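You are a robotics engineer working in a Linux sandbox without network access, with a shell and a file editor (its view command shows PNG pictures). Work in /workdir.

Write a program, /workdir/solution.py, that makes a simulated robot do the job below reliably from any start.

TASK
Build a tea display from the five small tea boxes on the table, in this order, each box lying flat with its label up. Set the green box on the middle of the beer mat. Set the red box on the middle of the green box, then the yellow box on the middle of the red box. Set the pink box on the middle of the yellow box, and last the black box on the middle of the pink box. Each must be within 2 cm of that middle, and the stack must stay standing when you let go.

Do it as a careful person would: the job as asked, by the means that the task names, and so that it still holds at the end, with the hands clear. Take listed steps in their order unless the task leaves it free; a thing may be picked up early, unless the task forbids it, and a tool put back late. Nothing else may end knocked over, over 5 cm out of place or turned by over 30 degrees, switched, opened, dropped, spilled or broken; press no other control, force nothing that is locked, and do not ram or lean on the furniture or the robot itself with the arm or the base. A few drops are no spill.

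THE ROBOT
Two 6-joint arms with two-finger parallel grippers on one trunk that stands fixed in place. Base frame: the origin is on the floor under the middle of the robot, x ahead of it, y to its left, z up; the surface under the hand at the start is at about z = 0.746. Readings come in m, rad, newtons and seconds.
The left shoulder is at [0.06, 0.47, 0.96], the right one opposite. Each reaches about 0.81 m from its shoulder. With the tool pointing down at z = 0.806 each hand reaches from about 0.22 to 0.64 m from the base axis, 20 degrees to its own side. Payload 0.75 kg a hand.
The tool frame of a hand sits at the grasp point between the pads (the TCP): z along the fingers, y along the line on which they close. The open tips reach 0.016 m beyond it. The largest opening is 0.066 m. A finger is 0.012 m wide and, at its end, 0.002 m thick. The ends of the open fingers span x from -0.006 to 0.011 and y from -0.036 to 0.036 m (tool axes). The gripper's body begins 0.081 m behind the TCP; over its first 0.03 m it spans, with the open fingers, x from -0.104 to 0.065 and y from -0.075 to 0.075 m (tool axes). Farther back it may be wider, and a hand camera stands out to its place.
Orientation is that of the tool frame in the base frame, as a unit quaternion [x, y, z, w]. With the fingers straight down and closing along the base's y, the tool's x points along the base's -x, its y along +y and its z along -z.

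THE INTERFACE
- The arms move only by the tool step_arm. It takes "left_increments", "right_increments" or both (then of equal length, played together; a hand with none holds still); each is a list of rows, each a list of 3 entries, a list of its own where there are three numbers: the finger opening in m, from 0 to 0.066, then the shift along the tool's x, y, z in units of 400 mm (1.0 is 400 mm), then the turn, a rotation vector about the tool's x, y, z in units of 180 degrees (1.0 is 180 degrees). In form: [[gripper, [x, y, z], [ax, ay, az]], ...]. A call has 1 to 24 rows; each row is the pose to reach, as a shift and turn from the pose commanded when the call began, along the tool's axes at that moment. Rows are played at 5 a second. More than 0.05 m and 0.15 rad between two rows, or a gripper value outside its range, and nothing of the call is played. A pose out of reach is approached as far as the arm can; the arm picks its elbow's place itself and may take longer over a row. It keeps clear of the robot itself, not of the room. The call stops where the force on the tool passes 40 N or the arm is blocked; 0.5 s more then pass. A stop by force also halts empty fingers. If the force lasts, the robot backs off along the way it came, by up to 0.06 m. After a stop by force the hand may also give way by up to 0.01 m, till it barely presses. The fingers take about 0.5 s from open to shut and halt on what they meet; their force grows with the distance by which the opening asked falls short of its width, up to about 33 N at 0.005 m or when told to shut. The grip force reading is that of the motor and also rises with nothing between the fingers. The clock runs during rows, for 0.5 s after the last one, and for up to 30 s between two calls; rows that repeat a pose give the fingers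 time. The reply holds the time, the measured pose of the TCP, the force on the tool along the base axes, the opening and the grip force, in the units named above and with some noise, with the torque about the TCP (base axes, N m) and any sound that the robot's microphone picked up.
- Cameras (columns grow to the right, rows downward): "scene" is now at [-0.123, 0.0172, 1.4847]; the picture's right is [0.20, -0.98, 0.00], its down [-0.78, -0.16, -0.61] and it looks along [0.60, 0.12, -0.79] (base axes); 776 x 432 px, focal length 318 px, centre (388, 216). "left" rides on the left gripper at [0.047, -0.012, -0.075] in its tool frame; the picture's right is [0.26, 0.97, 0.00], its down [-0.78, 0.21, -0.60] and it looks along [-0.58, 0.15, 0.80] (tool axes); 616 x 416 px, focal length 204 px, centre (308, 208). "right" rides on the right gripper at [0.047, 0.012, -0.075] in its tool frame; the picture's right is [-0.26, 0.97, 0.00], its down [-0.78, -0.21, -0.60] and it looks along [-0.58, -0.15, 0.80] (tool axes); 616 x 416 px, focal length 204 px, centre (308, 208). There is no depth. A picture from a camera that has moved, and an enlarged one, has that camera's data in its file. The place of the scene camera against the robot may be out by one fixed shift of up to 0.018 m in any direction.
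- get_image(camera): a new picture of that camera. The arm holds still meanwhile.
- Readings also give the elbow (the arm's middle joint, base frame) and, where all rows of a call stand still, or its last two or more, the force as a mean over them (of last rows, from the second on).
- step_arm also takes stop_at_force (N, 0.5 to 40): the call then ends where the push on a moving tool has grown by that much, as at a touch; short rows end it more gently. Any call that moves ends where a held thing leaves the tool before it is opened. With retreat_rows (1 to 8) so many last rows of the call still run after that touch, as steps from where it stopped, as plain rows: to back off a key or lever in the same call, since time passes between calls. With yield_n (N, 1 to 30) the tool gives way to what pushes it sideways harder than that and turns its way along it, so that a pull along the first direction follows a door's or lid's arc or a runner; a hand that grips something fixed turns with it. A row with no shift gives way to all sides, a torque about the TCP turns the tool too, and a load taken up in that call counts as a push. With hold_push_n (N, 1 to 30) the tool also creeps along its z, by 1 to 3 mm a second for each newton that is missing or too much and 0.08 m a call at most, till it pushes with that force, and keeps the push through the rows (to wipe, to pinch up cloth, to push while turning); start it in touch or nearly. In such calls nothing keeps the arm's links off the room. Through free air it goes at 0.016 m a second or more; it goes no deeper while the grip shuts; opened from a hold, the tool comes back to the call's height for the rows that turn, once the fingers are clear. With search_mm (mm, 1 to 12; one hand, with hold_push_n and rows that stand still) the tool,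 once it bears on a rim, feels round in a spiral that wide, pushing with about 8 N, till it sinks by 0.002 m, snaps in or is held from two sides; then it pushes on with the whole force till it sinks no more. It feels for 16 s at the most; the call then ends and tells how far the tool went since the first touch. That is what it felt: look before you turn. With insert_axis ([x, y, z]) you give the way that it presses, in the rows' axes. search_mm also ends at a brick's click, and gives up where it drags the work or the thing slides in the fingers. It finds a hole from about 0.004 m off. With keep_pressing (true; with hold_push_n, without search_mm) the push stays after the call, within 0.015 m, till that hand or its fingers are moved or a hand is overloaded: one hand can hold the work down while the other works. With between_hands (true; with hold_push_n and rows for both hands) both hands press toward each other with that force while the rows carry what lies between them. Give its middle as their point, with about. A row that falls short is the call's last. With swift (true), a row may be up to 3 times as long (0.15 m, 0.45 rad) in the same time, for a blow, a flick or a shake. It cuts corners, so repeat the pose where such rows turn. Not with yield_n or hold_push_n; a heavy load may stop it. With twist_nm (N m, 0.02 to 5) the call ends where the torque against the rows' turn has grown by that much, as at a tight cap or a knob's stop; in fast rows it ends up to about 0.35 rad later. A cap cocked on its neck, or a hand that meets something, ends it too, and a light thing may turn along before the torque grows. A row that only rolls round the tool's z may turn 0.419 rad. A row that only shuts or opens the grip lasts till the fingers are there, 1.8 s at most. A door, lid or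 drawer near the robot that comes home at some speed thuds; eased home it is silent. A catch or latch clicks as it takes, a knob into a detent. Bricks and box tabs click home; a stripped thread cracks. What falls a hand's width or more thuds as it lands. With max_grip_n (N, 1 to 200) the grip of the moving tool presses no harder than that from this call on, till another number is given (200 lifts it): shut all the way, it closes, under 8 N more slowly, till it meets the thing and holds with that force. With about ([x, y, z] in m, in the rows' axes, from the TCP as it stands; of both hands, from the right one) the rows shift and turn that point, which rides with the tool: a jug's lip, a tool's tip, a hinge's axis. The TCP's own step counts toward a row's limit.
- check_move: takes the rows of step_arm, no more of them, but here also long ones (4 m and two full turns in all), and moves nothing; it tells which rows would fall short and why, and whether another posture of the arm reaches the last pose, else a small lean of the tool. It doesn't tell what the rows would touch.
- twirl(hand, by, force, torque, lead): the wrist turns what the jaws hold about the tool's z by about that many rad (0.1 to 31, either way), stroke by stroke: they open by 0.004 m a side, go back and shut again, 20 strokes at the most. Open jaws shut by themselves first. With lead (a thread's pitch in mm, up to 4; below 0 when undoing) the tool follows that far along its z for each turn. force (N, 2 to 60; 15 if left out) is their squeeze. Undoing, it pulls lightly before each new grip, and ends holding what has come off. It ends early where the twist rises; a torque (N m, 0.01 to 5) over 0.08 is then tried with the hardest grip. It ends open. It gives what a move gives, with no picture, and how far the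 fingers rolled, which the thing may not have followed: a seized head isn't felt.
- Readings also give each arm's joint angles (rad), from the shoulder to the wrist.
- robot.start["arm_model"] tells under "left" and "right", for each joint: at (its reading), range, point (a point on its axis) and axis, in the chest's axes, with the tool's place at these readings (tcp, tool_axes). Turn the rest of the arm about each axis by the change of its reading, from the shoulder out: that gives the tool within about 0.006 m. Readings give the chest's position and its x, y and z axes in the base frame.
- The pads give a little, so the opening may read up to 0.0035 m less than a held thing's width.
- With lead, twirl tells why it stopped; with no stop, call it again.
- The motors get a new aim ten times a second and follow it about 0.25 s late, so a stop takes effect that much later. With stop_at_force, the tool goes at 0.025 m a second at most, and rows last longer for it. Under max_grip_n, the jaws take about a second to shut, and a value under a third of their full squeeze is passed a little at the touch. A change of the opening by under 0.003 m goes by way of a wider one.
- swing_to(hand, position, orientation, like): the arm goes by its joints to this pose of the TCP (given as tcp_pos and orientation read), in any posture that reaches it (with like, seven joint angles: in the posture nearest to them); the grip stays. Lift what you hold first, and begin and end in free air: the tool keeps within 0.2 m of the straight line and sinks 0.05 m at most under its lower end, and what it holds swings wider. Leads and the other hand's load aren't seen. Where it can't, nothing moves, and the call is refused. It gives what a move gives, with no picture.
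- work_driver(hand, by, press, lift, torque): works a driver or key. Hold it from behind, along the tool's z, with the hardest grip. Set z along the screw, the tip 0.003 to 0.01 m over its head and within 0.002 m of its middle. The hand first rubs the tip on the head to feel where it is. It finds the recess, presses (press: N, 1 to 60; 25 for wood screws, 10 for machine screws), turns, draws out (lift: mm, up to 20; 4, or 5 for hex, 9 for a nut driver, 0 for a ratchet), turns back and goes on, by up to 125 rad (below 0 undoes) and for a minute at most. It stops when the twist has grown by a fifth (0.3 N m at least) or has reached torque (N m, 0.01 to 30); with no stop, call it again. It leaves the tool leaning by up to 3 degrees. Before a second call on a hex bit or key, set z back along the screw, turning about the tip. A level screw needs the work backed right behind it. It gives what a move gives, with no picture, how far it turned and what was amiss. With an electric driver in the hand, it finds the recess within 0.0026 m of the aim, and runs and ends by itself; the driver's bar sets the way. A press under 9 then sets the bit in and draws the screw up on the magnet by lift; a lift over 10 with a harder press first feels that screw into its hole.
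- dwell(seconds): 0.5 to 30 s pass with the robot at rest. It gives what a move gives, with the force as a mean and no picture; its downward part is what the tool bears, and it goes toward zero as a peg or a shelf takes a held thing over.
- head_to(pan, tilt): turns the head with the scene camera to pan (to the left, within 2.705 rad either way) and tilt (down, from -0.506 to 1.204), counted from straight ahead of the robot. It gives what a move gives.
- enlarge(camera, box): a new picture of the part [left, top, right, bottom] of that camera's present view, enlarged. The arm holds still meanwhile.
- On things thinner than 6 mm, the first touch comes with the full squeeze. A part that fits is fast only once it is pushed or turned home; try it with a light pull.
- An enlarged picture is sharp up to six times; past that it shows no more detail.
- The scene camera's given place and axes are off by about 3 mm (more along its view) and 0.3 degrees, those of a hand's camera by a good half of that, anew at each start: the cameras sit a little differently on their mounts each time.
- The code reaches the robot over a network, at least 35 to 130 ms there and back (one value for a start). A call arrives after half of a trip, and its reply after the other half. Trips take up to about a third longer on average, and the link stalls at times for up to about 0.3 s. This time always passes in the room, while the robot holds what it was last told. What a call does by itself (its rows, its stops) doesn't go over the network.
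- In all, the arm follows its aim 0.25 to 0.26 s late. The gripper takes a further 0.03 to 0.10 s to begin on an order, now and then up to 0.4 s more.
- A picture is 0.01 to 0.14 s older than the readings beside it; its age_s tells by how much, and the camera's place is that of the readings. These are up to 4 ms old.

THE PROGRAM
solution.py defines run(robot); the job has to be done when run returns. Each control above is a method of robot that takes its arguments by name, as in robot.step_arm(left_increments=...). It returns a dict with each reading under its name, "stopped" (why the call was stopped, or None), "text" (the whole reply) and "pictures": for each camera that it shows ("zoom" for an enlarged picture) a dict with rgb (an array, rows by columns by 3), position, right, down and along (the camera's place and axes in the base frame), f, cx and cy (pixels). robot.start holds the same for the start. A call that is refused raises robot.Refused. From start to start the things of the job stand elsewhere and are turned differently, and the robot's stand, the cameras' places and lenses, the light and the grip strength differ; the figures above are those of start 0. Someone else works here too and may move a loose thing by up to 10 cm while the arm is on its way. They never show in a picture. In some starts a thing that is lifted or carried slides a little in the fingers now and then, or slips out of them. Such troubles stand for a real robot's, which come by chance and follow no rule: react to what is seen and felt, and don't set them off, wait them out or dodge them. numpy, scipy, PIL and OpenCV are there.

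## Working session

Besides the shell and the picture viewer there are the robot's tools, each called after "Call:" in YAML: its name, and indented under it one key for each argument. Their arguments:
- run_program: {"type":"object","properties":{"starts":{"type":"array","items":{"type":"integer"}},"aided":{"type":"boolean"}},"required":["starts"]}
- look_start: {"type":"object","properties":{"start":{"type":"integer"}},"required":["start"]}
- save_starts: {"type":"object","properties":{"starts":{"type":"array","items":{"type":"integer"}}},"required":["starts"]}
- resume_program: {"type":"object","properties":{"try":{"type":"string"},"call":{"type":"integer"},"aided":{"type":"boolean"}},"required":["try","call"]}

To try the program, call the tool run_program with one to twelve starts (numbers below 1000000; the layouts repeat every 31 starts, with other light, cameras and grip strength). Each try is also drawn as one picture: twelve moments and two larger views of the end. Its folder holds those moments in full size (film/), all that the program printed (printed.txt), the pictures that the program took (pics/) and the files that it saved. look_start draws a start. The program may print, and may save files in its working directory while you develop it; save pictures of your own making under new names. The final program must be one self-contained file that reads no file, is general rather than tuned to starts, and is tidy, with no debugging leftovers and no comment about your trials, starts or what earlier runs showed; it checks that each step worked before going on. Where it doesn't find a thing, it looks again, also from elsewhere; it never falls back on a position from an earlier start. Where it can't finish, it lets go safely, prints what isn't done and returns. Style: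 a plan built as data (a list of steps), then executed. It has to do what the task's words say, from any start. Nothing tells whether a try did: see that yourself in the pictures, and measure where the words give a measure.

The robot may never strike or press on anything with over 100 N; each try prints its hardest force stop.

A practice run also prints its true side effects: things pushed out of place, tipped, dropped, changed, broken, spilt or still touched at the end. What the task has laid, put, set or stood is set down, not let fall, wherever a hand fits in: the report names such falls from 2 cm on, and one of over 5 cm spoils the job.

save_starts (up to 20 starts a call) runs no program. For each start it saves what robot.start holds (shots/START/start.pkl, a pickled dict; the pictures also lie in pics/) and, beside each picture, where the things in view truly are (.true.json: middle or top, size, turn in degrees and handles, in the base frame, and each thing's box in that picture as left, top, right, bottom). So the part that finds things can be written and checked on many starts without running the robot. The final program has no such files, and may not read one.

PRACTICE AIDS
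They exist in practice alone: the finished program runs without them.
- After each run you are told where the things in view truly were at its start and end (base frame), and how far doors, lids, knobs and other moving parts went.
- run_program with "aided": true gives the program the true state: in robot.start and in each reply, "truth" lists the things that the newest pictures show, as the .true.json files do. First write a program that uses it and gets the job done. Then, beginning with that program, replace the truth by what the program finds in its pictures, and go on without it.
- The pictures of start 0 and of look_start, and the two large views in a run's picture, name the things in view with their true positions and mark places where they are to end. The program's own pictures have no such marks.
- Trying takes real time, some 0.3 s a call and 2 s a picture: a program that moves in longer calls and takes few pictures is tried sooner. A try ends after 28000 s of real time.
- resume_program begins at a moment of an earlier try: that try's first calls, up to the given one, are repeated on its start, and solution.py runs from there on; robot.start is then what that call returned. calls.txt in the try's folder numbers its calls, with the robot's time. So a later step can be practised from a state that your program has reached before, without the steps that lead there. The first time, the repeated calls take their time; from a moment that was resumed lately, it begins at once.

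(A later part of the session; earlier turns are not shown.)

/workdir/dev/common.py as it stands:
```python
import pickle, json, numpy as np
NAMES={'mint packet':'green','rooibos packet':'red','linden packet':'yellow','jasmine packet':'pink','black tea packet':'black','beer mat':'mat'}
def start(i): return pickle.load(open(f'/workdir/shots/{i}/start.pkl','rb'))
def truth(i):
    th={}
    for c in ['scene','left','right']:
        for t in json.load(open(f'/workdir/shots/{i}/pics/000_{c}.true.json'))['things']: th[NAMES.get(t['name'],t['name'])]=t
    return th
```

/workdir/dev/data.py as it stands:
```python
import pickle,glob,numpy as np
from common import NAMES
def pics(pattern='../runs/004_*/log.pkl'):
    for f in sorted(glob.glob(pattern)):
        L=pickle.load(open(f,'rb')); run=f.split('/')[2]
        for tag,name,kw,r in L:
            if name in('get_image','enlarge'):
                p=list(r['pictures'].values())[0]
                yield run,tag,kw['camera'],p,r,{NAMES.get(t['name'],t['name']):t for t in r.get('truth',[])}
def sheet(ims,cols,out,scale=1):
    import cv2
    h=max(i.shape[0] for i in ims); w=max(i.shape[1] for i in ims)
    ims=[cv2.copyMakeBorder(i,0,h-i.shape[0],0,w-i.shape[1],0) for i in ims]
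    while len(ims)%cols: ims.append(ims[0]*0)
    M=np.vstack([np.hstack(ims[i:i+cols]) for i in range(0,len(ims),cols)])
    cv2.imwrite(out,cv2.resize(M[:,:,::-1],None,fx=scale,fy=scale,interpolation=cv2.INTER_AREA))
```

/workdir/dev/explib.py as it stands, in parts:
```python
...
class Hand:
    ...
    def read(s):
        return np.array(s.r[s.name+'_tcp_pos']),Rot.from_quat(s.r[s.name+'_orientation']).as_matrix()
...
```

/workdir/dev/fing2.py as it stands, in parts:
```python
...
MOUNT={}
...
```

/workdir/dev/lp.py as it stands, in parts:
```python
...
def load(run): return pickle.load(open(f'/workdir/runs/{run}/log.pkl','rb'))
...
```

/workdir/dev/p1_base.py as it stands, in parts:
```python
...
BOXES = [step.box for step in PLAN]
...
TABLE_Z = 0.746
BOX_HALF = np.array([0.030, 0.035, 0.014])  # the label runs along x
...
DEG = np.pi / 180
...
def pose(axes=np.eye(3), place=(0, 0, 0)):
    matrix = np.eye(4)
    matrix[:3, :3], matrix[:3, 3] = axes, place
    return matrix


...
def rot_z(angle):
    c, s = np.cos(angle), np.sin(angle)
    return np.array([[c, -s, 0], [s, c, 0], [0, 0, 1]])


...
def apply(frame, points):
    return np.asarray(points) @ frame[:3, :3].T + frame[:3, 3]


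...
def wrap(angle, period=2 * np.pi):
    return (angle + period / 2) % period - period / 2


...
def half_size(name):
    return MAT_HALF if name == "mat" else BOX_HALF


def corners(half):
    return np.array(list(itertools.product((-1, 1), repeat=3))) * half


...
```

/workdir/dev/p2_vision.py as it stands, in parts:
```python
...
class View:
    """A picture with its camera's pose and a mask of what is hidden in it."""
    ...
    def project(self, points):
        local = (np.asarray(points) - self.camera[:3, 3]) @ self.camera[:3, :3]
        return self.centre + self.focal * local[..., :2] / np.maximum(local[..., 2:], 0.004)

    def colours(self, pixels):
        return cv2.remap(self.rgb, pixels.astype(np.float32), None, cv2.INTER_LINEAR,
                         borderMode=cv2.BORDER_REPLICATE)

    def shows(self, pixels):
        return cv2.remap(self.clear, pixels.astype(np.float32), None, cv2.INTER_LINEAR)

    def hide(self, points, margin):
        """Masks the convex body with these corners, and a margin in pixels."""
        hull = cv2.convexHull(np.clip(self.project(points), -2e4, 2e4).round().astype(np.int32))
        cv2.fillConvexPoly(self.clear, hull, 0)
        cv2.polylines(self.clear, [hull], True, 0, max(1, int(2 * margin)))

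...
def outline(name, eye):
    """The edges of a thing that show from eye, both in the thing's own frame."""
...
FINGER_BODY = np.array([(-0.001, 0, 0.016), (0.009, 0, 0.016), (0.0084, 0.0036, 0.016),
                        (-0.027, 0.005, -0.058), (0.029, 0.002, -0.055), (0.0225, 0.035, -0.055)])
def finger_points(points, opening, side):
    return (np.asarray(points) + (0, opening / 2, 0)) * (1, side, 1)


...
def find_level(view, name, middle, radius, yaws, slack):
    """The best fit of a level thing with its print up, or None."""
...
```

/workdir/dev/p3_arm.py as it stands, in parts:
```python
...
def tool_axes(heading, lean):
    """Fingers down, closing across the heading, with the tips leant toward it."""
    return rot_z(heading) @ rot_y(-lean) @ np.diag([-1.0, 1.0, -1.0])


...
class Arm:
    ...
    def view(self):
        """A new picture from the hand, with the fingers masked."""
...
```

View /workdir/dev/a.png

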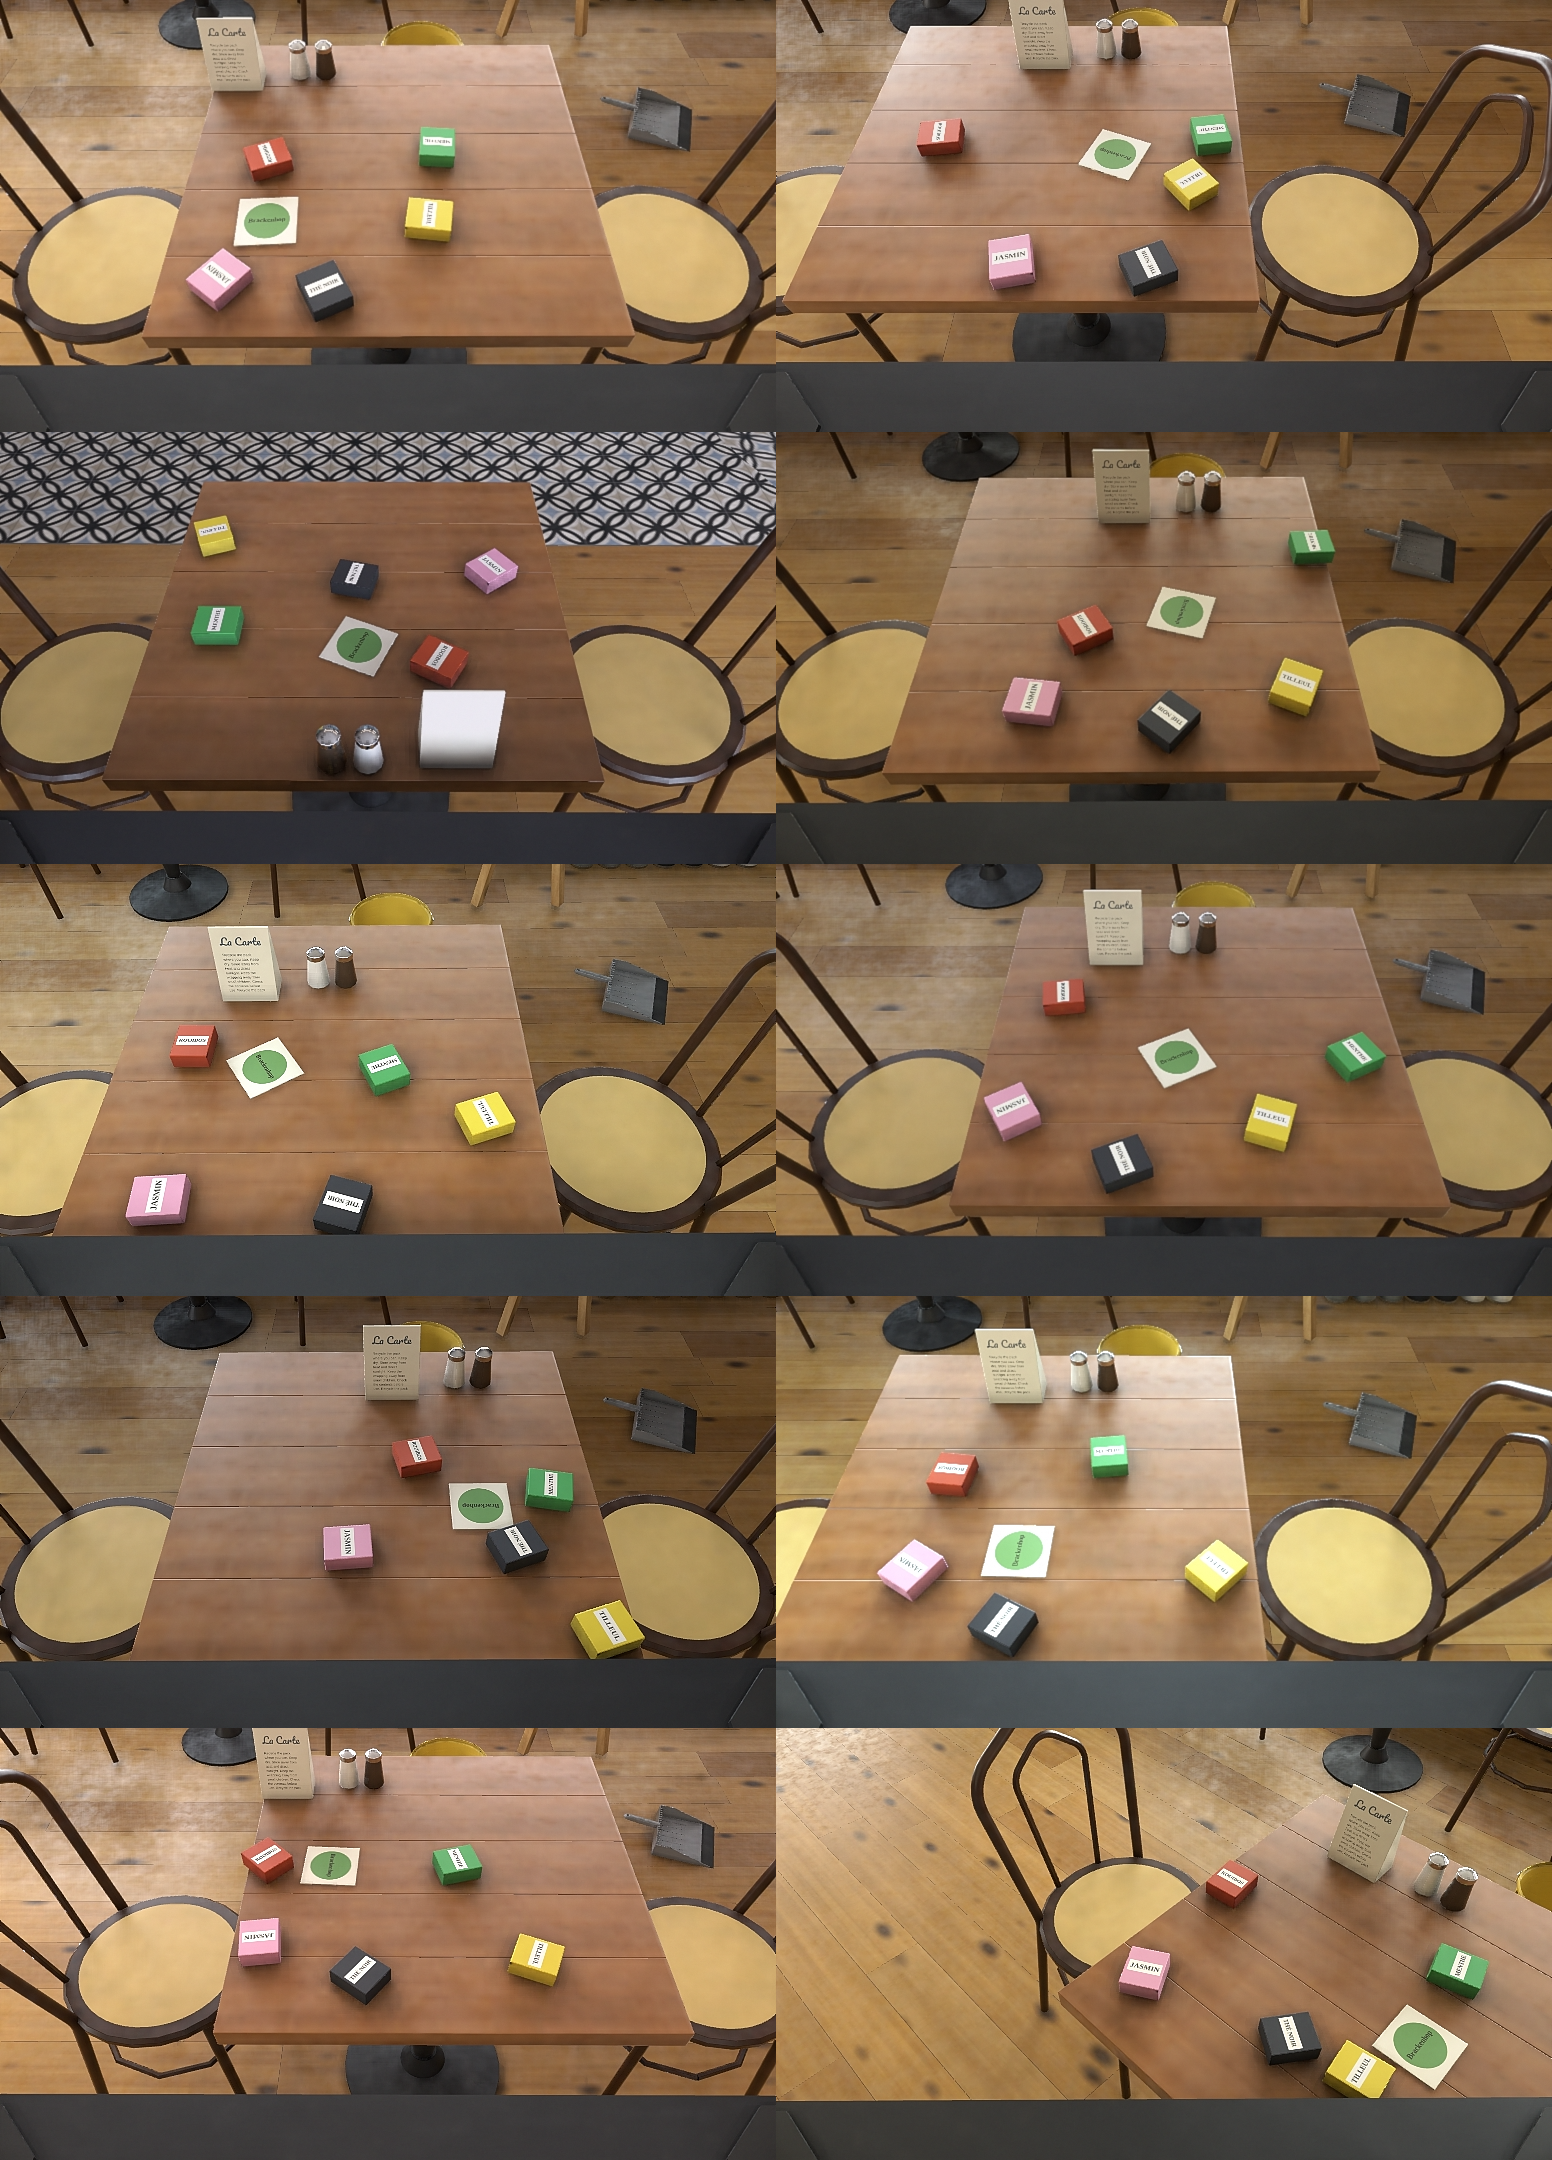

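```bash
cd /workdir/dev; cat > tt.py <<'E'
from tv import *
from common import truth
CELL=.005
ims=[]
for run,tag,cam,c,r,T in pics():
    if tag!='table': continue
    v=View(c)
    th={n:find_level(v,n,np.array([.55,0,TABLE_Z+half_size(n)[2]]),.45,np.arange(0,90 if n=='mat' else 180,15)*DEG,[.02,.02,1e-4,1e-3,1e-3,.3]) for n in BOXES+['mat']}
    print(run,[None if f is None else round(f.share,2) for f in th.values()])
    th={n:f.pose for n,f in th.items() if f}
    hsv=cv2.cvtColor((cv2.GaussianBlur(v.rgb,(0,0),1.2)+4)/np.float32(259),cv2.COLOR_RGB2HSV)
    pts=np.vstack([apply(p,corners(half_size(n))) for n,p in th.items()])
    for n,p in th.items(): v.hide(apply(p,corners(half_size(n))),4)
    m=np.zeros(v.clear.shape,np.uint8); cv2.fillConvexPoly(m,cv2.convexHull(v.project(pts).astype(np.int32)),1)
    ref=np.median(hsv[(m>0)&(v.clear>0)],axis=0); print('  ref',ref)
    d=wrap(hsv[...,0]-ref[0],360)
    im=np.stack([np.clip(128+d*10,0,255),np.clip(hsv[...,1]/ref[1]*128,0,255),np.clip(hsv[...,2]/ref[2]*128,0,255)],-1).astype(np.uint8)
    ok=(d<5.5)&(d>-14)&(hsv[...,1]>.3*ref[1])&(hsv[...,2]>.5*ref[2])
    o=v.rgb.astype(np.uint8).copy(); o[ok]=o[ok]//2+np.array([0,0,127],np.uint8)
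    ims+= [np.repeat(im[...,:1],3,2),o]
sheet(ims,4,'a.png',.6)
E
python3 tt.py
```

```text
004_start1 [np.float64(0.96), np.float64(0.96), np.float64(0.95), np.float64(0.93), np.float64(1.0), np.float64(1.0)]
  ref [24.45  0.42  0.68]
004_start11 [np.float64(0.96), np.float64(0.89), np.float64(0.98), np.float64(0.98), np.float64(0.99), np.float64(1.0)]
  ref [24.49  0.41  0.66]
004_start17 [np.float64(0.99), np.float64(0.96), np.float64(1.0), np.float64(0.96), np.float64(0.99), np.float64(1.0)]
  ref [23.15  0.48  0.5 ]
004_start20 [np.float64(0.84), np.float64(0.98), np.float64(1.0), np.float64(0.94), np.float64(0.87), np.float64(1.0)]
  ref [26.57  0.47  0.55]
004_start27 [np.float64(0.99), np.float64(0.99), np.float64(1.0), np.float64(0.99), np.float64(0.94), np.float64(1.0)]
  ref [26.9   0.47  0.63]
004_start3 [np.float64(0.99), np.float64(0.95), np.float64(1.0), np.float64(1.0), np.float64(1.0), np.float64(0.85)]
  ref [24.88  0.47  0.56]
004_start30 [np.float64(0.96), np.float64(0.99), np.float64(0.98), np.float64(0.97), np.float64(0.98), np.float64(0.99)]
  ref [24.85  0.48  0.5 ]
004_start4 [np.float64(0.97), np.float64(0.91), np.float64(0.9), np.float64(0.89), np.float64(0.95), np.float64(1.0)]
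  ref [29.82  0.4   0.75]
004_start5 [np.float64(0.94), np.float64(0.93), np.float64(0.98), np.float64(0.95), np.float64(1.0), np.float64(1.0)]
  ref [22.65  0.46  0.65]
004_start8 [np.float64(0.91), np.float64(0.89), np.float64(0.88), np.float64(0.98), np.float64(0.97), np.float64(1.0)]
  ref [26.27  0.47  0.6 ]
```

View /workdir/dev/a.png

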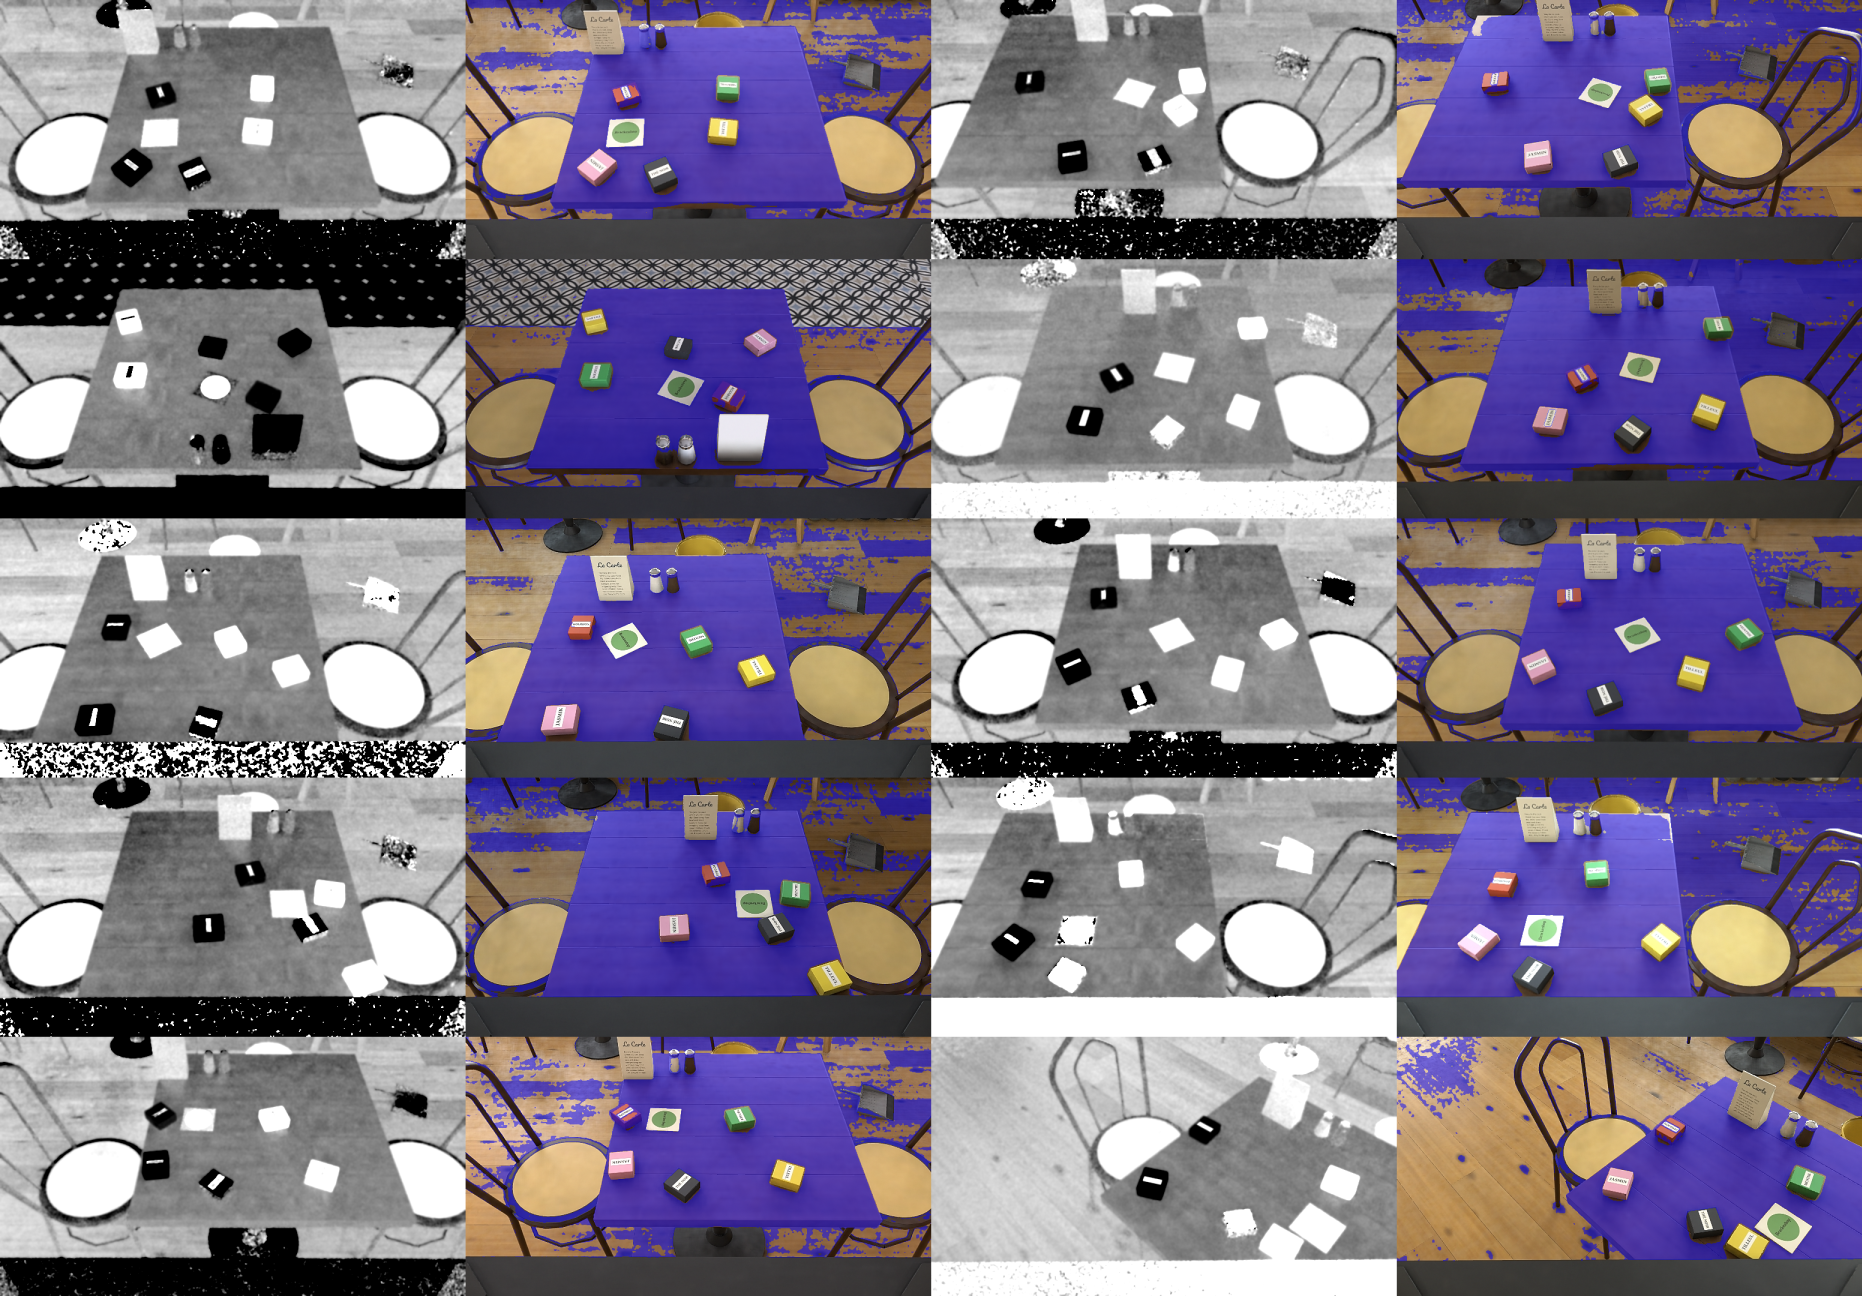

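```bash
cd /workdir/dev; cat > p2b_top.py <<'E'
# A block of something that the hands must not touch.
Solid = namedtuple("Solid", "pose half")

CELL = 0.005
CELLS = np.stack(np.meshgrid(np.arange(0.15, 1.0, CELL), np.arange(-0.75, 0.75, CELL), [TABLE_Z], indexing="ij"),
                 axis=-1)[:, :, 0]
TALLEST = 0.15


def cell_of(points):
    return np.round((np.asarray(points)[..., :2] - CELLS[0, 0, :2]) / CELL).astype(np.int32)


def hull_mask(cells):
    mask = np.zeros(CELLS.shape[:2], np.uint8)
    return cv2.fillConvexPoly(mask, cv2.convexHull(np.int32(cells[:, ::-1])), 1) > 0


def opened(mask, radius):
    core = ndimage.distance_transform_edt(mask) * CELL > radius
    return core.any() & (ndimage.distance_transform_edt(~core) * CELL <= radius)


def table_top(view, things):
    """How far each cell is inside the table's known part, and what else stands there.

    The wood between the things gives the table's colour.  Whatever breaks that
    colour within the table's outline is taken to stand upright on its near end.
    """
    for name, thing in things.items():
        view.hide(apply(thing, corners(half_size(name) + 0.004)), 2)
    pixels = view.project(CELLS)
    rgb, shown = cv2.GaussianBlur(view.colours(pixels), (0, 0), 0.7), view.shows(pixels) > 0.99
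    hsv = cv2.cvtColor((rgb + 4) / np.float32(259), cv2.COLOR_RGB2HSV)
    among = hull_mask(cell_of(np.vstack([apply(thing, corners(half_size(name))) for name, thing in things.items()])))
    usual = np.median(hsv[among & shown], axis=0)
    hue, sat, val = wrap(hsv[..., 0] - usual[0], 360), hsv[..., 1] / usual[1], hsv[..., 2] / usual[2]
    wood = shown & (hue < 3) & (hue > -10) & (sat > 0.3) & (val > 0.5)
    patches, _ = ndimage.label(opened(wood | among, 0.025))
    top = among | hull_mask(np.argwhere(wood & np.isin(patches, patches[among & (patches > 0)])))
    near = ndimage.distance_transform_edt(~among) * CELL < 0.1
    inside = ndimage.distance_transform_edt(among | (near & ndimage.binary_erosion(top, iterations=4))) * CELL
    odd = shown & top & ((hue > 11) | (hue < -14) | (sat < 0.42) | (val < 0.45))
    blobs, count = ndimage.label(opened(ndimage.binary_closing(odd), 0.009))
    clutter, eye = [], view.camera[:3, 3]
    for blob in (blobs == k for k in range(1, count + 1)):
        points = CELLS[blob]
        ranges = norm(points[:, :2] - eye[:2], axis=1)
        height = min(TALLEST, (eye[2] - TABLE_Z) * (1 - ranges.min() / ranges.max()))
        if not top[ndimage.binary_dilation(blob, iterations=3) & (norm(CELLS - eye, axis=-1) > norm(points - eye, axis=1).max())].all():
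            height = TALLEST
        middle, size, angle = cv2.minAreaRect(np.float32(points[ranges < ranges.min() + 0.07, :2]))
        clutter.append(Solid(pose(rot_z(angle * DEG), (*middle, TABLE_Z)), np.array([size[0] / 2 + CELL, size[1] / 2 + CELL, height])))
    return inside, clutter, top, odd
E
cat > tt.py <<'E'
from tv import *
from common import truth
exec(open('p2b_top.py').read())
ims=[]
for run,tag,cam,c,r,T in pics():
    if tag!='table': continue
    v=View(c)
    th={n:find_level(v,n,np.array([.55,0,TABLE_Z+half_size(n)[2]]),.45,np.arange(0,90 if n=='mat' else 180,15)*DEG,[.02,.02,1e-4,1e-3,1e-3,.3]) for n in BOXES+['mat']}
    th={n:f.pose for n,f in th.items() if f}
    t0=time.time(); inside,clutter,top,odd=table_top(v,th); print(run,time.time()-t0,[(np.round(s.pose[:2,3],2),np.round(s.half,3)) for s in clutter],[(n,t['centre']) for n,t in T.items() if n not in th])
    o=v.colours(v.project(CELLS)).astype(np.uint8); o[odd]=(255,0,255)
    o=cv2.resize(o,None,fx=2,fy=2,interpolation=0)
    for m,col in ((top,(0,0,255)),(inside>.04,(0,255,0))):
        cv2.drawContours(o,[k*2 for k in cv2.findContours(m.astype(np.uint8),cv2.RETR_LIST,1)[0]],-1,col,1)
    for s in clutter: cv2.polylines(o,[cv2.convexHull(cell_of(apply(s.pose,corners(s.half)))[:,::-1]*2)],True,(255,255,255),1)
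    ims.append(o[::-1,::-1].copy())
sheet(ims,3,'a.png',1)
E
python3 tt.py
```

```text
004_start1 0.019130468368530273 [(array([ 0.44, -0.35]), array([0.04, 0.01, 0.15])), (array([0.86, 0.14]), array([0.03, 0.04, 0.06])), (array([0.94, 0.14]), array([0.02, 0.01, 0.15])), (array([0.94, 0.2 ]), array([0.02, 0.01, 0.15]))] []
004_start11 0.01910996437072754 [(array([0.77, 0.52]), array([0.01, 0.01, 0.02])), (array([0.88, 0.5 ]), array([0.04, 0.08, 0.15])), (array([0.85, 0.48]), array([0.01, 0.01, 0.01])), (array([0.9 , 0.23]), array([0.04, 0.03, 0.04])), (array([0.94, 0.08]), array([0.03, 0.04, 0.06]))] []
004_start17 0.017527341842651367 [(array([ 0.28, -0.1 ]), array([0.06, 0.04, 0.15])), (array([0.28, 0.05]), array([0.04, 0.05, 0.15])), (array([0.32, 0.08]), array([0.02, 0.02, 0.06]))] []
004_start20 0.019058704376220703 [(array([ 0.87, -0.09]), array([0.04, 0.02, 0.06])), (array([0.93, 0.05]), array([0.01, 0.01, 0.01])), (array([ 0.95, -0.09]), array([0.01, 0.01, 0.15])), (array([ 0.95, -0.05]), array([0.01, 0.01, 0.15]))] []
004_start27 0.02356410026550293 [(array([ 0.4 , -0.24]), array([0.01, 0.02, 0.15])), (array([0.7 , 0.26]), array([0.06, 0.04, 0.15])), (array([0.72, 0.08]), array([0.02, 0.02, 0.03])), (array([0.74, 0.13]), array([0.04, 0.03, 0.06])), (array([0.81, 0.09]), array([0.02, 0.02, 0.03])), (array([0.81, 0.14]), array([0.02, 0.02, 0.03])), (array([0.85, 0.42]), array([0.03, 0.03, 0.15]))] []
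004_start3 0.018023014068603516 [(array([0.81, 0.1 ]), array([0.04, 0.06, 0.15])), (array([ 0.84, -0.05]), array([0.05, 0.04, 0.09])), (array([ 0.92, -0.09]), array([0.02, 0.02, 0.03]))] []
004_start30 0.03147292137145996 [(array([0.74, 0.32]), array([0.03, 0.03, 0.15])), (array([ 0.79, -0.03]), array([0.03, 0.02, 0.03])), (array([0.81, 0.3 ]), array([0.04, 0.05, 0.15])), (array([ 0.8 , -0.07]), array([0.01, 0.01, 0.02])), (array([ 0.83, -0.17]), array([0.03, 0.04, 0.06])), (array([ 0.83, -0.12]), array([0.02, 0.04, 0.05])), (array([0.83, 0.  ]), array([0.01, 0.01, 0.01])), (array([ 0.86, -0.02]), array([0.01, 0.01, 0.01])), (array([0.86, 0.22]), array([0.01, 0.01, 0.01])), (array([ 0.89, -0.01]), array([0.03, 0.05, 0.15])), (array([ 0.9 , -0.14]), array([0.03, 0.02, 0.15])), (array([ 0.9 , -0.19]), array([0.02, 0.01, 0.15]))] []
004_start4 0.024700403213500977 [(array([ 0.38, -0.16]), array([0.02, 0.04, 0.15])), (array([0.8 , 0.03]), array([0.17, 0.04, 0.15])), (array([0.79, 0.28]), array([0.06, 0.04, 0.15])), (array([0.88, 0.52]), array([0.02, 0.03, 0.15])), (array([0.89, 0.18]), array([0.02, 0.01, 0.15])), (array([0.89, 0.12]), array([0.02, 0.01, 0.15]))] []
004_start5 0.015393733978271484 [(array([0.93, 0.03]), array([0.04, 0.02, 0.06]))] []
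004_start8 0.02315664291381836 [(array([ 0.58, -0.49]), array([0.02, 0.04, 0.06])), (array([ 0.61, -0.46]), array([0.01, 0.01, 0.02])), (array([ 0.64, -0.54]), array([0.02, 0.02, 0.15])), (array([ 0.69, -0.36]), array([0.06, 0.04, 0.15])), (array([ 0.68, -0.5 ]), array([0.02, 0.02, 0.15]))] [('pepper pot', [0.564, -0.482, 0.785]), ('salt cellar', [0.6, -0.447, 0.785])]
```

View /workdir/dev/a.png

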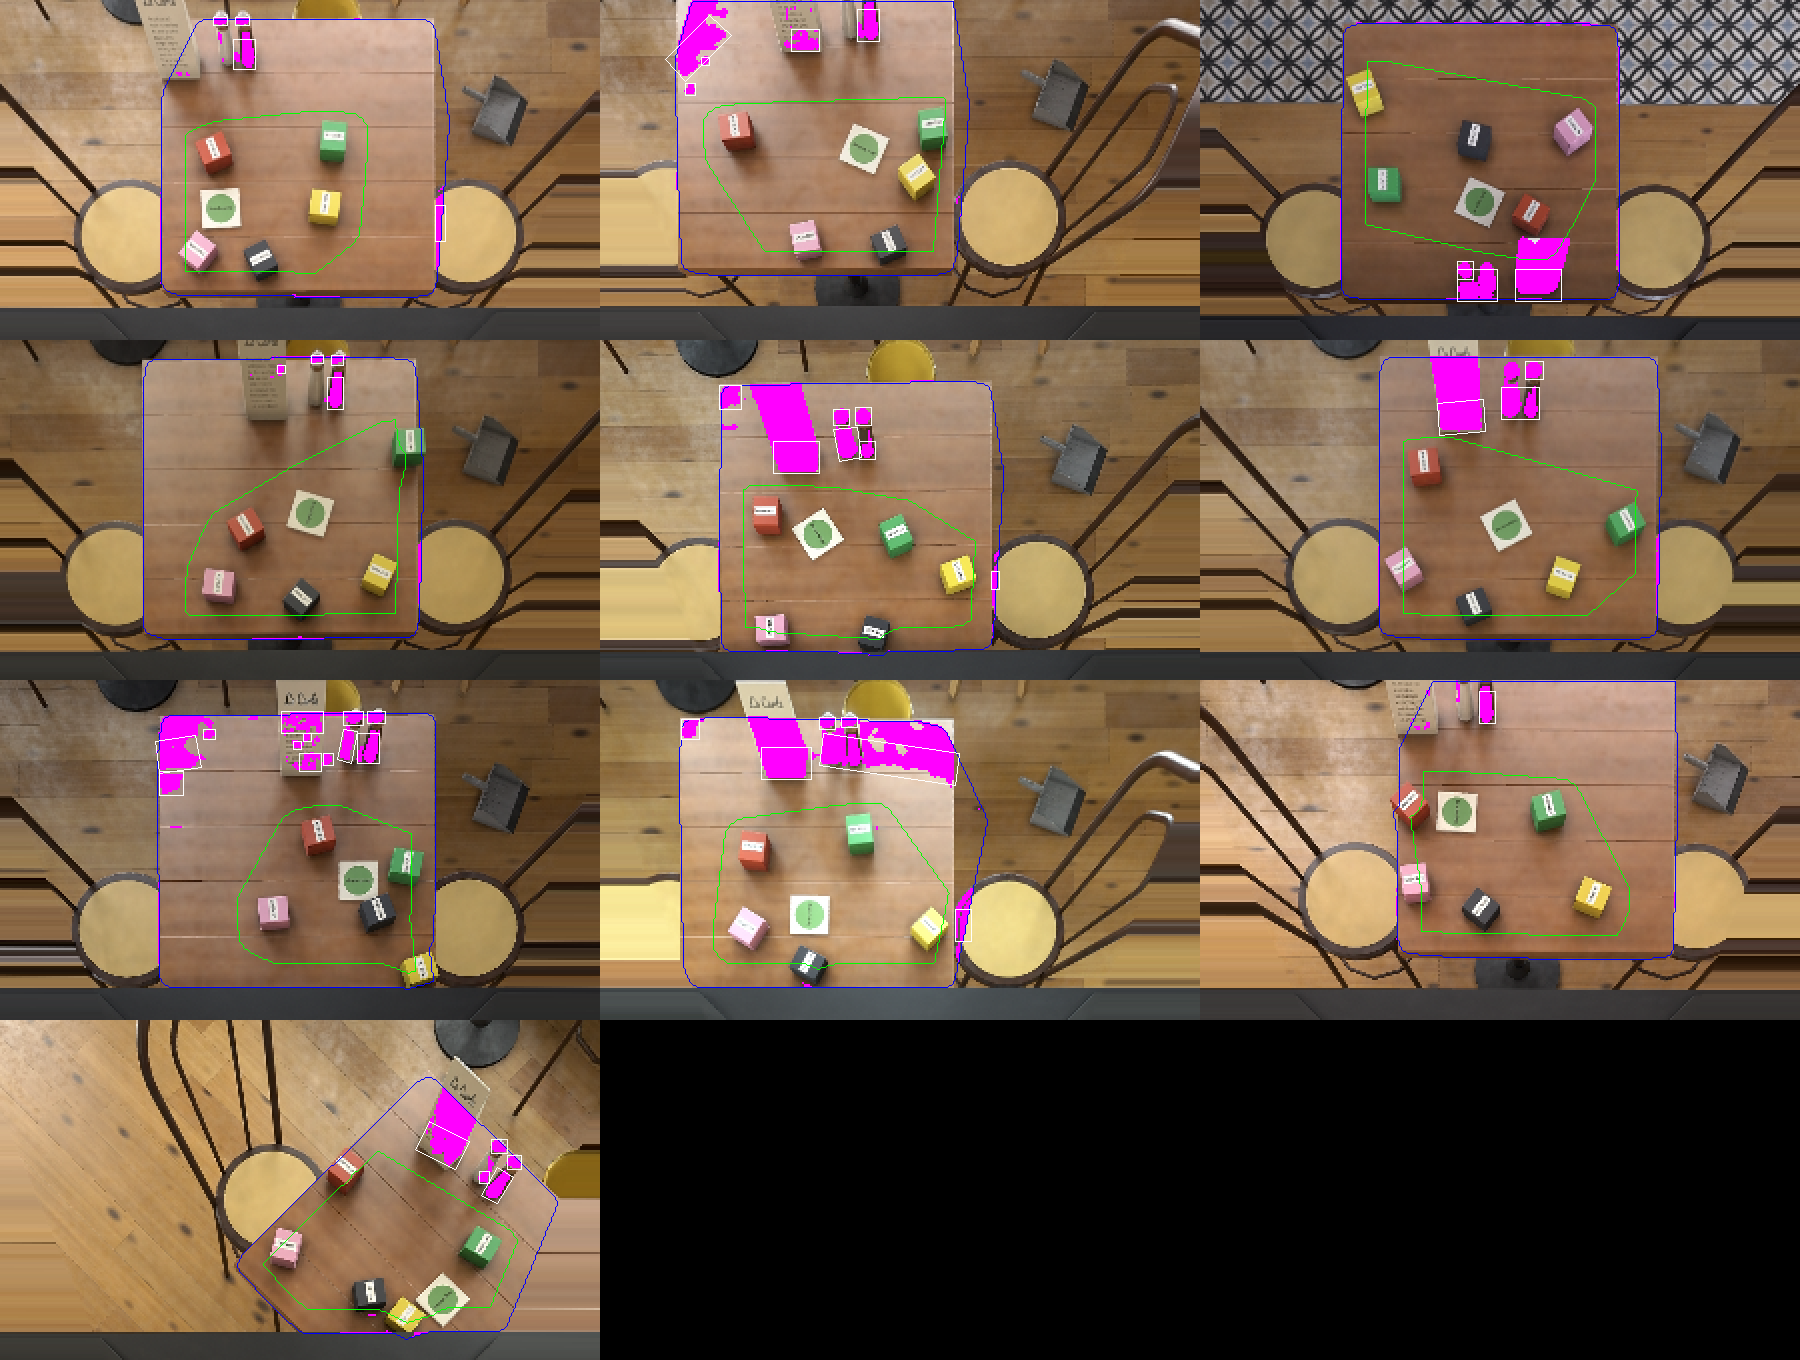

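```bash
cd /workdir/dev; python3 - <<'E'
s=open('p2b_top.py').read()
a=s.index('    near = ndimage'); 
s=s[:a]+'''    top = ndimage.binary_erosion(top, iterations=4)
    near = ndimage.distance_transform_edt(~among) * CELL < 0.09
    inside = ndimage.distance_transform_edt(among | (near & top)) * CELL
    glare = (rgb[..., 0] > 245) & (sat > 0.25)
    odd = shown & top & ~glare & ((hue > 6) | (hue < -13) | (sat < 0.25) | (val < 0.45))
    blobs, count = ndimage.label(opened(ndimage.binary_closing(odd, iterations=2), 0.012))
    eye = view.camera[:3, 3]
    ranges = norm(CELLS[..., :2] - eye[:2], axis=-1)
    clutter = []
    for blob in (blobs == k for k in range(1, count + 1)):
        nearest, farthest = ranges[blob].min(), ranges[blob].max()
        far_end = ndimage.binary_dilation(blob & (ranges > farthest - CELL), iterations=2)
        height = min(TALLEST, (eye[2] - TABLE_Z) * (1 - nearest / farthest)) if top[far_end].all() else TALLEST
        middle, size, angle = cv2.minAreaRect(np.float32(CELLS[blob & (ranges < nearest + 0.07), :2]))
        clutter.append(Solid(pose(rot_z(angle * DEG), (*middle, TABLE_Z)), np.append(np.add(size, CELL) / 2, height)))
    return inside, clutter, top, odd
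'''
open('p2b_top.py','w').write(s)
E
python3 tt.py >/dev/null
python3 - <<'E'
import pickle,glob,numpy as np
from common import NAMES
for f in sorted(glob.glob('../runs/004_*/log.pkl')):
    L=pickle.load(open(f,'rb')); seen={}; 
    for tag,name,kw,r in L:
        for t in r.get('truth') or []:
            n=NAMES.get(t['name'],t['name']); c=np.array(t['centre'])
            if n in seen and np.linalg.norm(c-seen[n][0])>.005: print(f.split('/')[2],n,seen[n][0],seen[n][1],'->',c,tag,t['yaw']-seen[n][2], 'd',[round(float(min(np.hypot(p[0]-.06,abs(p[1])-.47) for _ in [0])),3) for p in (seen[n][0],c)])
            seen[n]=(c,tag,t['yaw'])
E
cat > lk.py <<'E'
import numpy as np
for f in ('p1_base.py','p2_vision.py','p3_arm.py'): exec(open(f).read())
from fing2 import MOUNT
pic=dict(rgb=np.zeros((416,616,3)),f=204,cx=308,cy=208)
for name in ('mat','red'):
 for lean in (0,15,30,45):
  res=[]
  for up in (.025,.04):
   for fw in (-.04,-.02,0,.02,.04):
    for sd in (-.11,-.09,-.07,.07,.09,.11):
        M=pose(MOUNT['right'][1],MOUNT['right'][0]); S=pose(rot_z(np.pi/2)); z=half_size(name)[2]+.014
        G=pose(tool_axes(0,lean*DEG),(fw,sd,z+up+.009)); v=View(pic,G@M)
        for s in(-1,1): v.hide(apply(G,finger_points(FINGER_BODY,.058,s)),3)
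        v.hide(apply(pose(rot_z(np.pi/2),(fw,sd,z+up)),corners(BOX_HALF)),4)
        o=outline(name,apply(inv(S),v.camera[:3,3])); px=v.project(apply(S,o.points))
        c=v.shows(v.project(np.array([[[0,0,half_size(name)[2]]]])))[0,0]
        res.append((round(float((v.shows(px[None])[0]>.99).mean()*c),2),up,fw,sd))
  print(name,lean,'+',sorted([r for r in res if r[3]>0])[::-1][:5]); print('      -',sorted([r for r in res if r[3]<0])[::-1][:5])
  print('      ',[(r[0],r[2],r[3]) for r in res if r[1]==.025 and abs(r[3])==.09])
E
python3 lk.py
```

```text
004_start11 black [0.358 0.02  0.76 ] black87 -> [ 0.398 -0.043  0.76 ] h81 1.0 d [0.54, 0.545]
004_start20 red [0.505 0.131 0.76 ] red87 -> [0.507 0.186 0.76 ] h81 -3.0 d [0.559, 0.53]
004_start20 red [0.507 0.186 0.76 ] h81 -> [0.507 0.195 0.76 ] red81 -1.0 d [0.53, 0.525]
004_start20 red [0.507 0.195 0.76 ] red81 -> [0.508 0.208 0.76 ] red81z -1.0 d [0.525, 0.519]
004_start20 red [0.508 0.208 0.76 ] red81z -> [0.509 0.228 0.76 ] back -2.0 d [0.519, 0.51]
004_start27 mat [0.51  0.191 0.747] h81 -> [0.516 0.172 0.747] mat81 2.0 d [0.529, 0.545]
004_start27 mat [0.516 0.172 0.747] mat81 -> [0.539 0.1   0.747] back 2.0 d [0.545, 0.605]
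004_start3 pink [0.407 0.224 0.76 ] pink87 -> [0.348 0.229 0.76 ] h81 0.0 d [0.425, 0.376]
004_start30 green [ 0.503 -0.261  0.76 ] green87 -> [ 0.56  -0.273  0.76 ] h81 0.0 d [0.49, 0.537]
004_start4 pink [0.354 0.362 0.76 ] pink87 -> [0.288 0.391 0.76 ] h81 3.0 d [0.313, 0.241]
004_start4 pink [0.288 0.391 0.76 ] h81 -> [0.278 0.394 0.76 ] pink81 1.0 d [0.241, 0.231]
004_start4 pink [0.278 0.394 0.76 ] pink81 -> [0.265 0.4   0.76 ] back 0.0 d [0.231, 0.217]
004_start5 green [ 0.639 -0.126  0.76 ] green87 -> [ 0.682 -0.165  0.76 ] h81 0.0 d [0.673, 0.693]
004_start5 green [ 0.682 -0.165  0.76 ] h81 -> [ 0.689 -0.17   0.76 ] green81 0.0 d [0.693, 0.697]
004_start5 green [ 0.689 -0.17   0.76 ] green81 -> [ 0.696 -0.177  0.76 ] back 0.0 d [0.697, 0.7]
004_start5 pink [0.464 0.192 0.76 ] pink87 -> [0.472 0.185 0.76 ] h81 -1.0 d [0.49, 0.501]
mat 0 + [(0.95, 0.04, 0.04, 0.11), (0.9, 0.025, 0.04, 0.11), (0.85, 0.025, 0.04, 0.09), (0.82, 0.04, 0.04, 0.09), (0.8, 0.04, 0.02, 0.11)]
      - [(0.67, 0.04, 0, -0.11), (0.63, 0.04, 0.02, -0.11), (0.59, 0.04, 0.02, -0.09), (0.58, 0.04, -0.02, -0.11), (0.57, 0.04, 0, -0.09)]
       [(0.0, -0.04, -0.09), (0.0, -0.04, 0.09), (0.47, -0.02, -0.09), (0.0, -0.02, 0.09), (0.52, 0, -0.09), (0.47, 0, 0.09), (0.55, 0.02, -0.09), (0.62, 0.02, 0.09), (0.5, 0.04, -0.09), (0.85, 0.04, 0.09)]
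mat 15 + [(0.84, 0.04, 0.02, 0.11), (0.84, 0.025, 0.02, 0.11), (0.75, 0.04, 0.02, 0.09), (0.74, 0.04, 0.04, 0.09), (0.74, 0.04, 0, 0.11)]
      - [(0.71, 0.04, -0.02, -0.11), (0.67, 0.04, 0, -0.11), (0.6, 0.04, -0.04, -0.11), (0.59, 0.04, 0, -0.09), (0.58, 0.025, 0, -0.11)]
       [(0.0, -0.04, -0.09), (0.0, -0.04, 0.09), (0.55, -0.02, -0.09), (0.42, -0.02, 0.09), (0.52, 0, -0.09), (0.58, 0, 0.09), (0.51, 0.02, -0.09), (0.72, 0.02, 0.09), (0.0, 0.04, -0.09), (0.67, 0.04, 0.09)]
mat 30 + [(0.73, 0.025, 0, 0.11), (0.72, 0.04, 0, 0.11), (0.66, 0.04, -0.02, 0.11), (0.65, 0.04, 0.02, 0.11), (0.64, 0.025, 0, 0.09)]
      - [(0.82, 0.04, -0.04, -0.11), (0.74, 0.025, -0.02, -0.11), (0.71, 0.04, -0.02, -0.11), (0.66, 0.025, -0.04, -0.11), (0.64, 0.025, -0.02, -0.09)]
       [(0.54, -0.04, -0.09), (0.0, -0.04, 0.09), (0.64, -0.02, -0.09), (0.53, -0.02, 0.09), (0.57, 0, -0.09), (0.64, 0, 0.09), (0.47, 0.02, -0.09), (0.58, 0.02, 0.09), (0.0, 0.04, -0.09), (0.52, 0.04, 0.09)]
mat 45 + [(0.7, 0.04, 0, 0.11), (0.67, 0.025, 0, 0.11), (0.66, 0.04, 0, 0.09), (0.66, 0.04, -0.02, 0.11), (0.65, 0.025, -0.02, 0.11)]
      - [(0.84, 0.025, -0.04, -0.11), (0.74, 0.04, -0.04, -0.11), (0.68, 0.025, -0.04, -0.09), (0.65, 0.025, -0.02, -0.11), (0.64, 0.04, -0.04, -0.09)]
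       [(0.68, -0.04, -0.09), (0.0, -0.04, 0.09), (0.62, -0.02, -0.09), (0.58, -0.02, 0.09), (0.5, 0, -0.09), (0.59, 0, 0.09), (0.0, 0.02, -0.09), (0.52, 0.02, 0.09), (0.0, 0.04, -0.09), (0.47, 0.04, 0.09)]
red 0 + [(0.96, 0.025, 0.04, 0.11), (0.93, 0.04, 0.04, 0.11), (0.9, 0.025, 0.04, 0.09), (0.86, 0.04, 0.04, 0.09), (0.86, 0.04, 0.02, 0.11)]
      - [(0.86, 0.04, 0.02, -0.09), (0.86, 0.04, 0, -0.11), (0.81, 0.04, 0, -0.09), (0.8, 0.04, 0.02, -0.11), (0.8, 0.025, 0, -0.11)]
       [(0.0, -0.04, -0.09), (0.0, -0.04, 0.09), (0.52, -0.02, -0.09), (0.0, -0.02, 0.09), (0.79, 0, -0.09), (0.55, 0, 0.09), (0.77, 0.02, -0.09), (0.72, 0.02, 0.09), (0.6, 0.04, -0.09), (0.9, 0.04, 0.09)]
red 15 + [(0.91, 0.025, 0.02, 0.11), (0.9, 0.04, 0.04, 0.11), (0.9, 0.04, 0.02, 0.11), (0.86, 0.025, 0.04, 0.11), (0.83, 0.04, 0.04, 0.09)]
      - [(0.89, 0.04, -0.02, -0.11), (0.82, 0.025, -0.02, -0.11), (0.79, 0.04, 0, -0.11), (0.77, 0.025, 0, -0.11), (0.77, 0.025, -0.02, -0.09)]
       [(0.0, -0.04, -0.09), (0.0, -0.04, 0.09), (0.77, -0.02, -0.09), (0.47, -0.02, 0.09), (0.74, 0, -0.09), (0.63, 0, 0.09), (0.69, 0.02, -0.09), (0.83, 0.02, 0.09), (0.0, 0.04, -0.09), (0.78, 0.04, 0.09)]
red 30 + [(0.87, 0.025, 0, 0.11), (0.86, 0.04, 0, 0.11), (0.85, 0.04, 0.02, 0.11), (0.81, 0.025, 0.02, 0.09), (0.8, 0.04, 0.02, 0.09)]
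      - [(0.97, 0.04, -0.04, -0.11), (0.87, 0.025, -0.04, -0.11), (0.8, 0.04, -0.02, -0.11), (0.8, 0.025, -0.02, -0.11), (0.78, 0.04, -0.04, -0.09)]
       [(0.71, -0.04, -0.09), (0.0, -0.04, 0.09), (0.72, -0.02, -0.09), (0.54, -0.02, 0.09), (0.71, 0, -0.09), (0.72, 0, 0.09), (0.5, 0.02, -0.09), (0.81, 0.02, 0.09), (0.0, 0.04, -0.09), (0.65, 0.04, 0.09)]
red 45 + [(0.85, 0.04, -0.02, 0.11), (0.81, 0.04, 0, 0.11), (0.81, 0.025, -0.02, 0.11), (0.8, 0.04, 0, 0.09), (0.79, 0.025, 0, 0.09)]
      - [(0.82, 0.025, -0.04, -0.11), (0.8, 0.04, -0.04, -0.11), (0.74, 0.025, -0.04, -0.09), (0.73, 0.025, -0.02, -0.11), (0.71, 0.025, -0.02, -0.09)]
       [(0.74, -0.04, -0.09), (0.0, -0.04, 0.09), (0.71, -0.02, -0.09), (0.67, -0.02, 0.09), (0.63, 0, -0.09), (0.79, 0, 0.09), (0.0, 0.02, -0.09), (0.67, 0.02, 0.09), (0.0, 0.04, -0.09), (0.5, 0.04, 0.09)]
```

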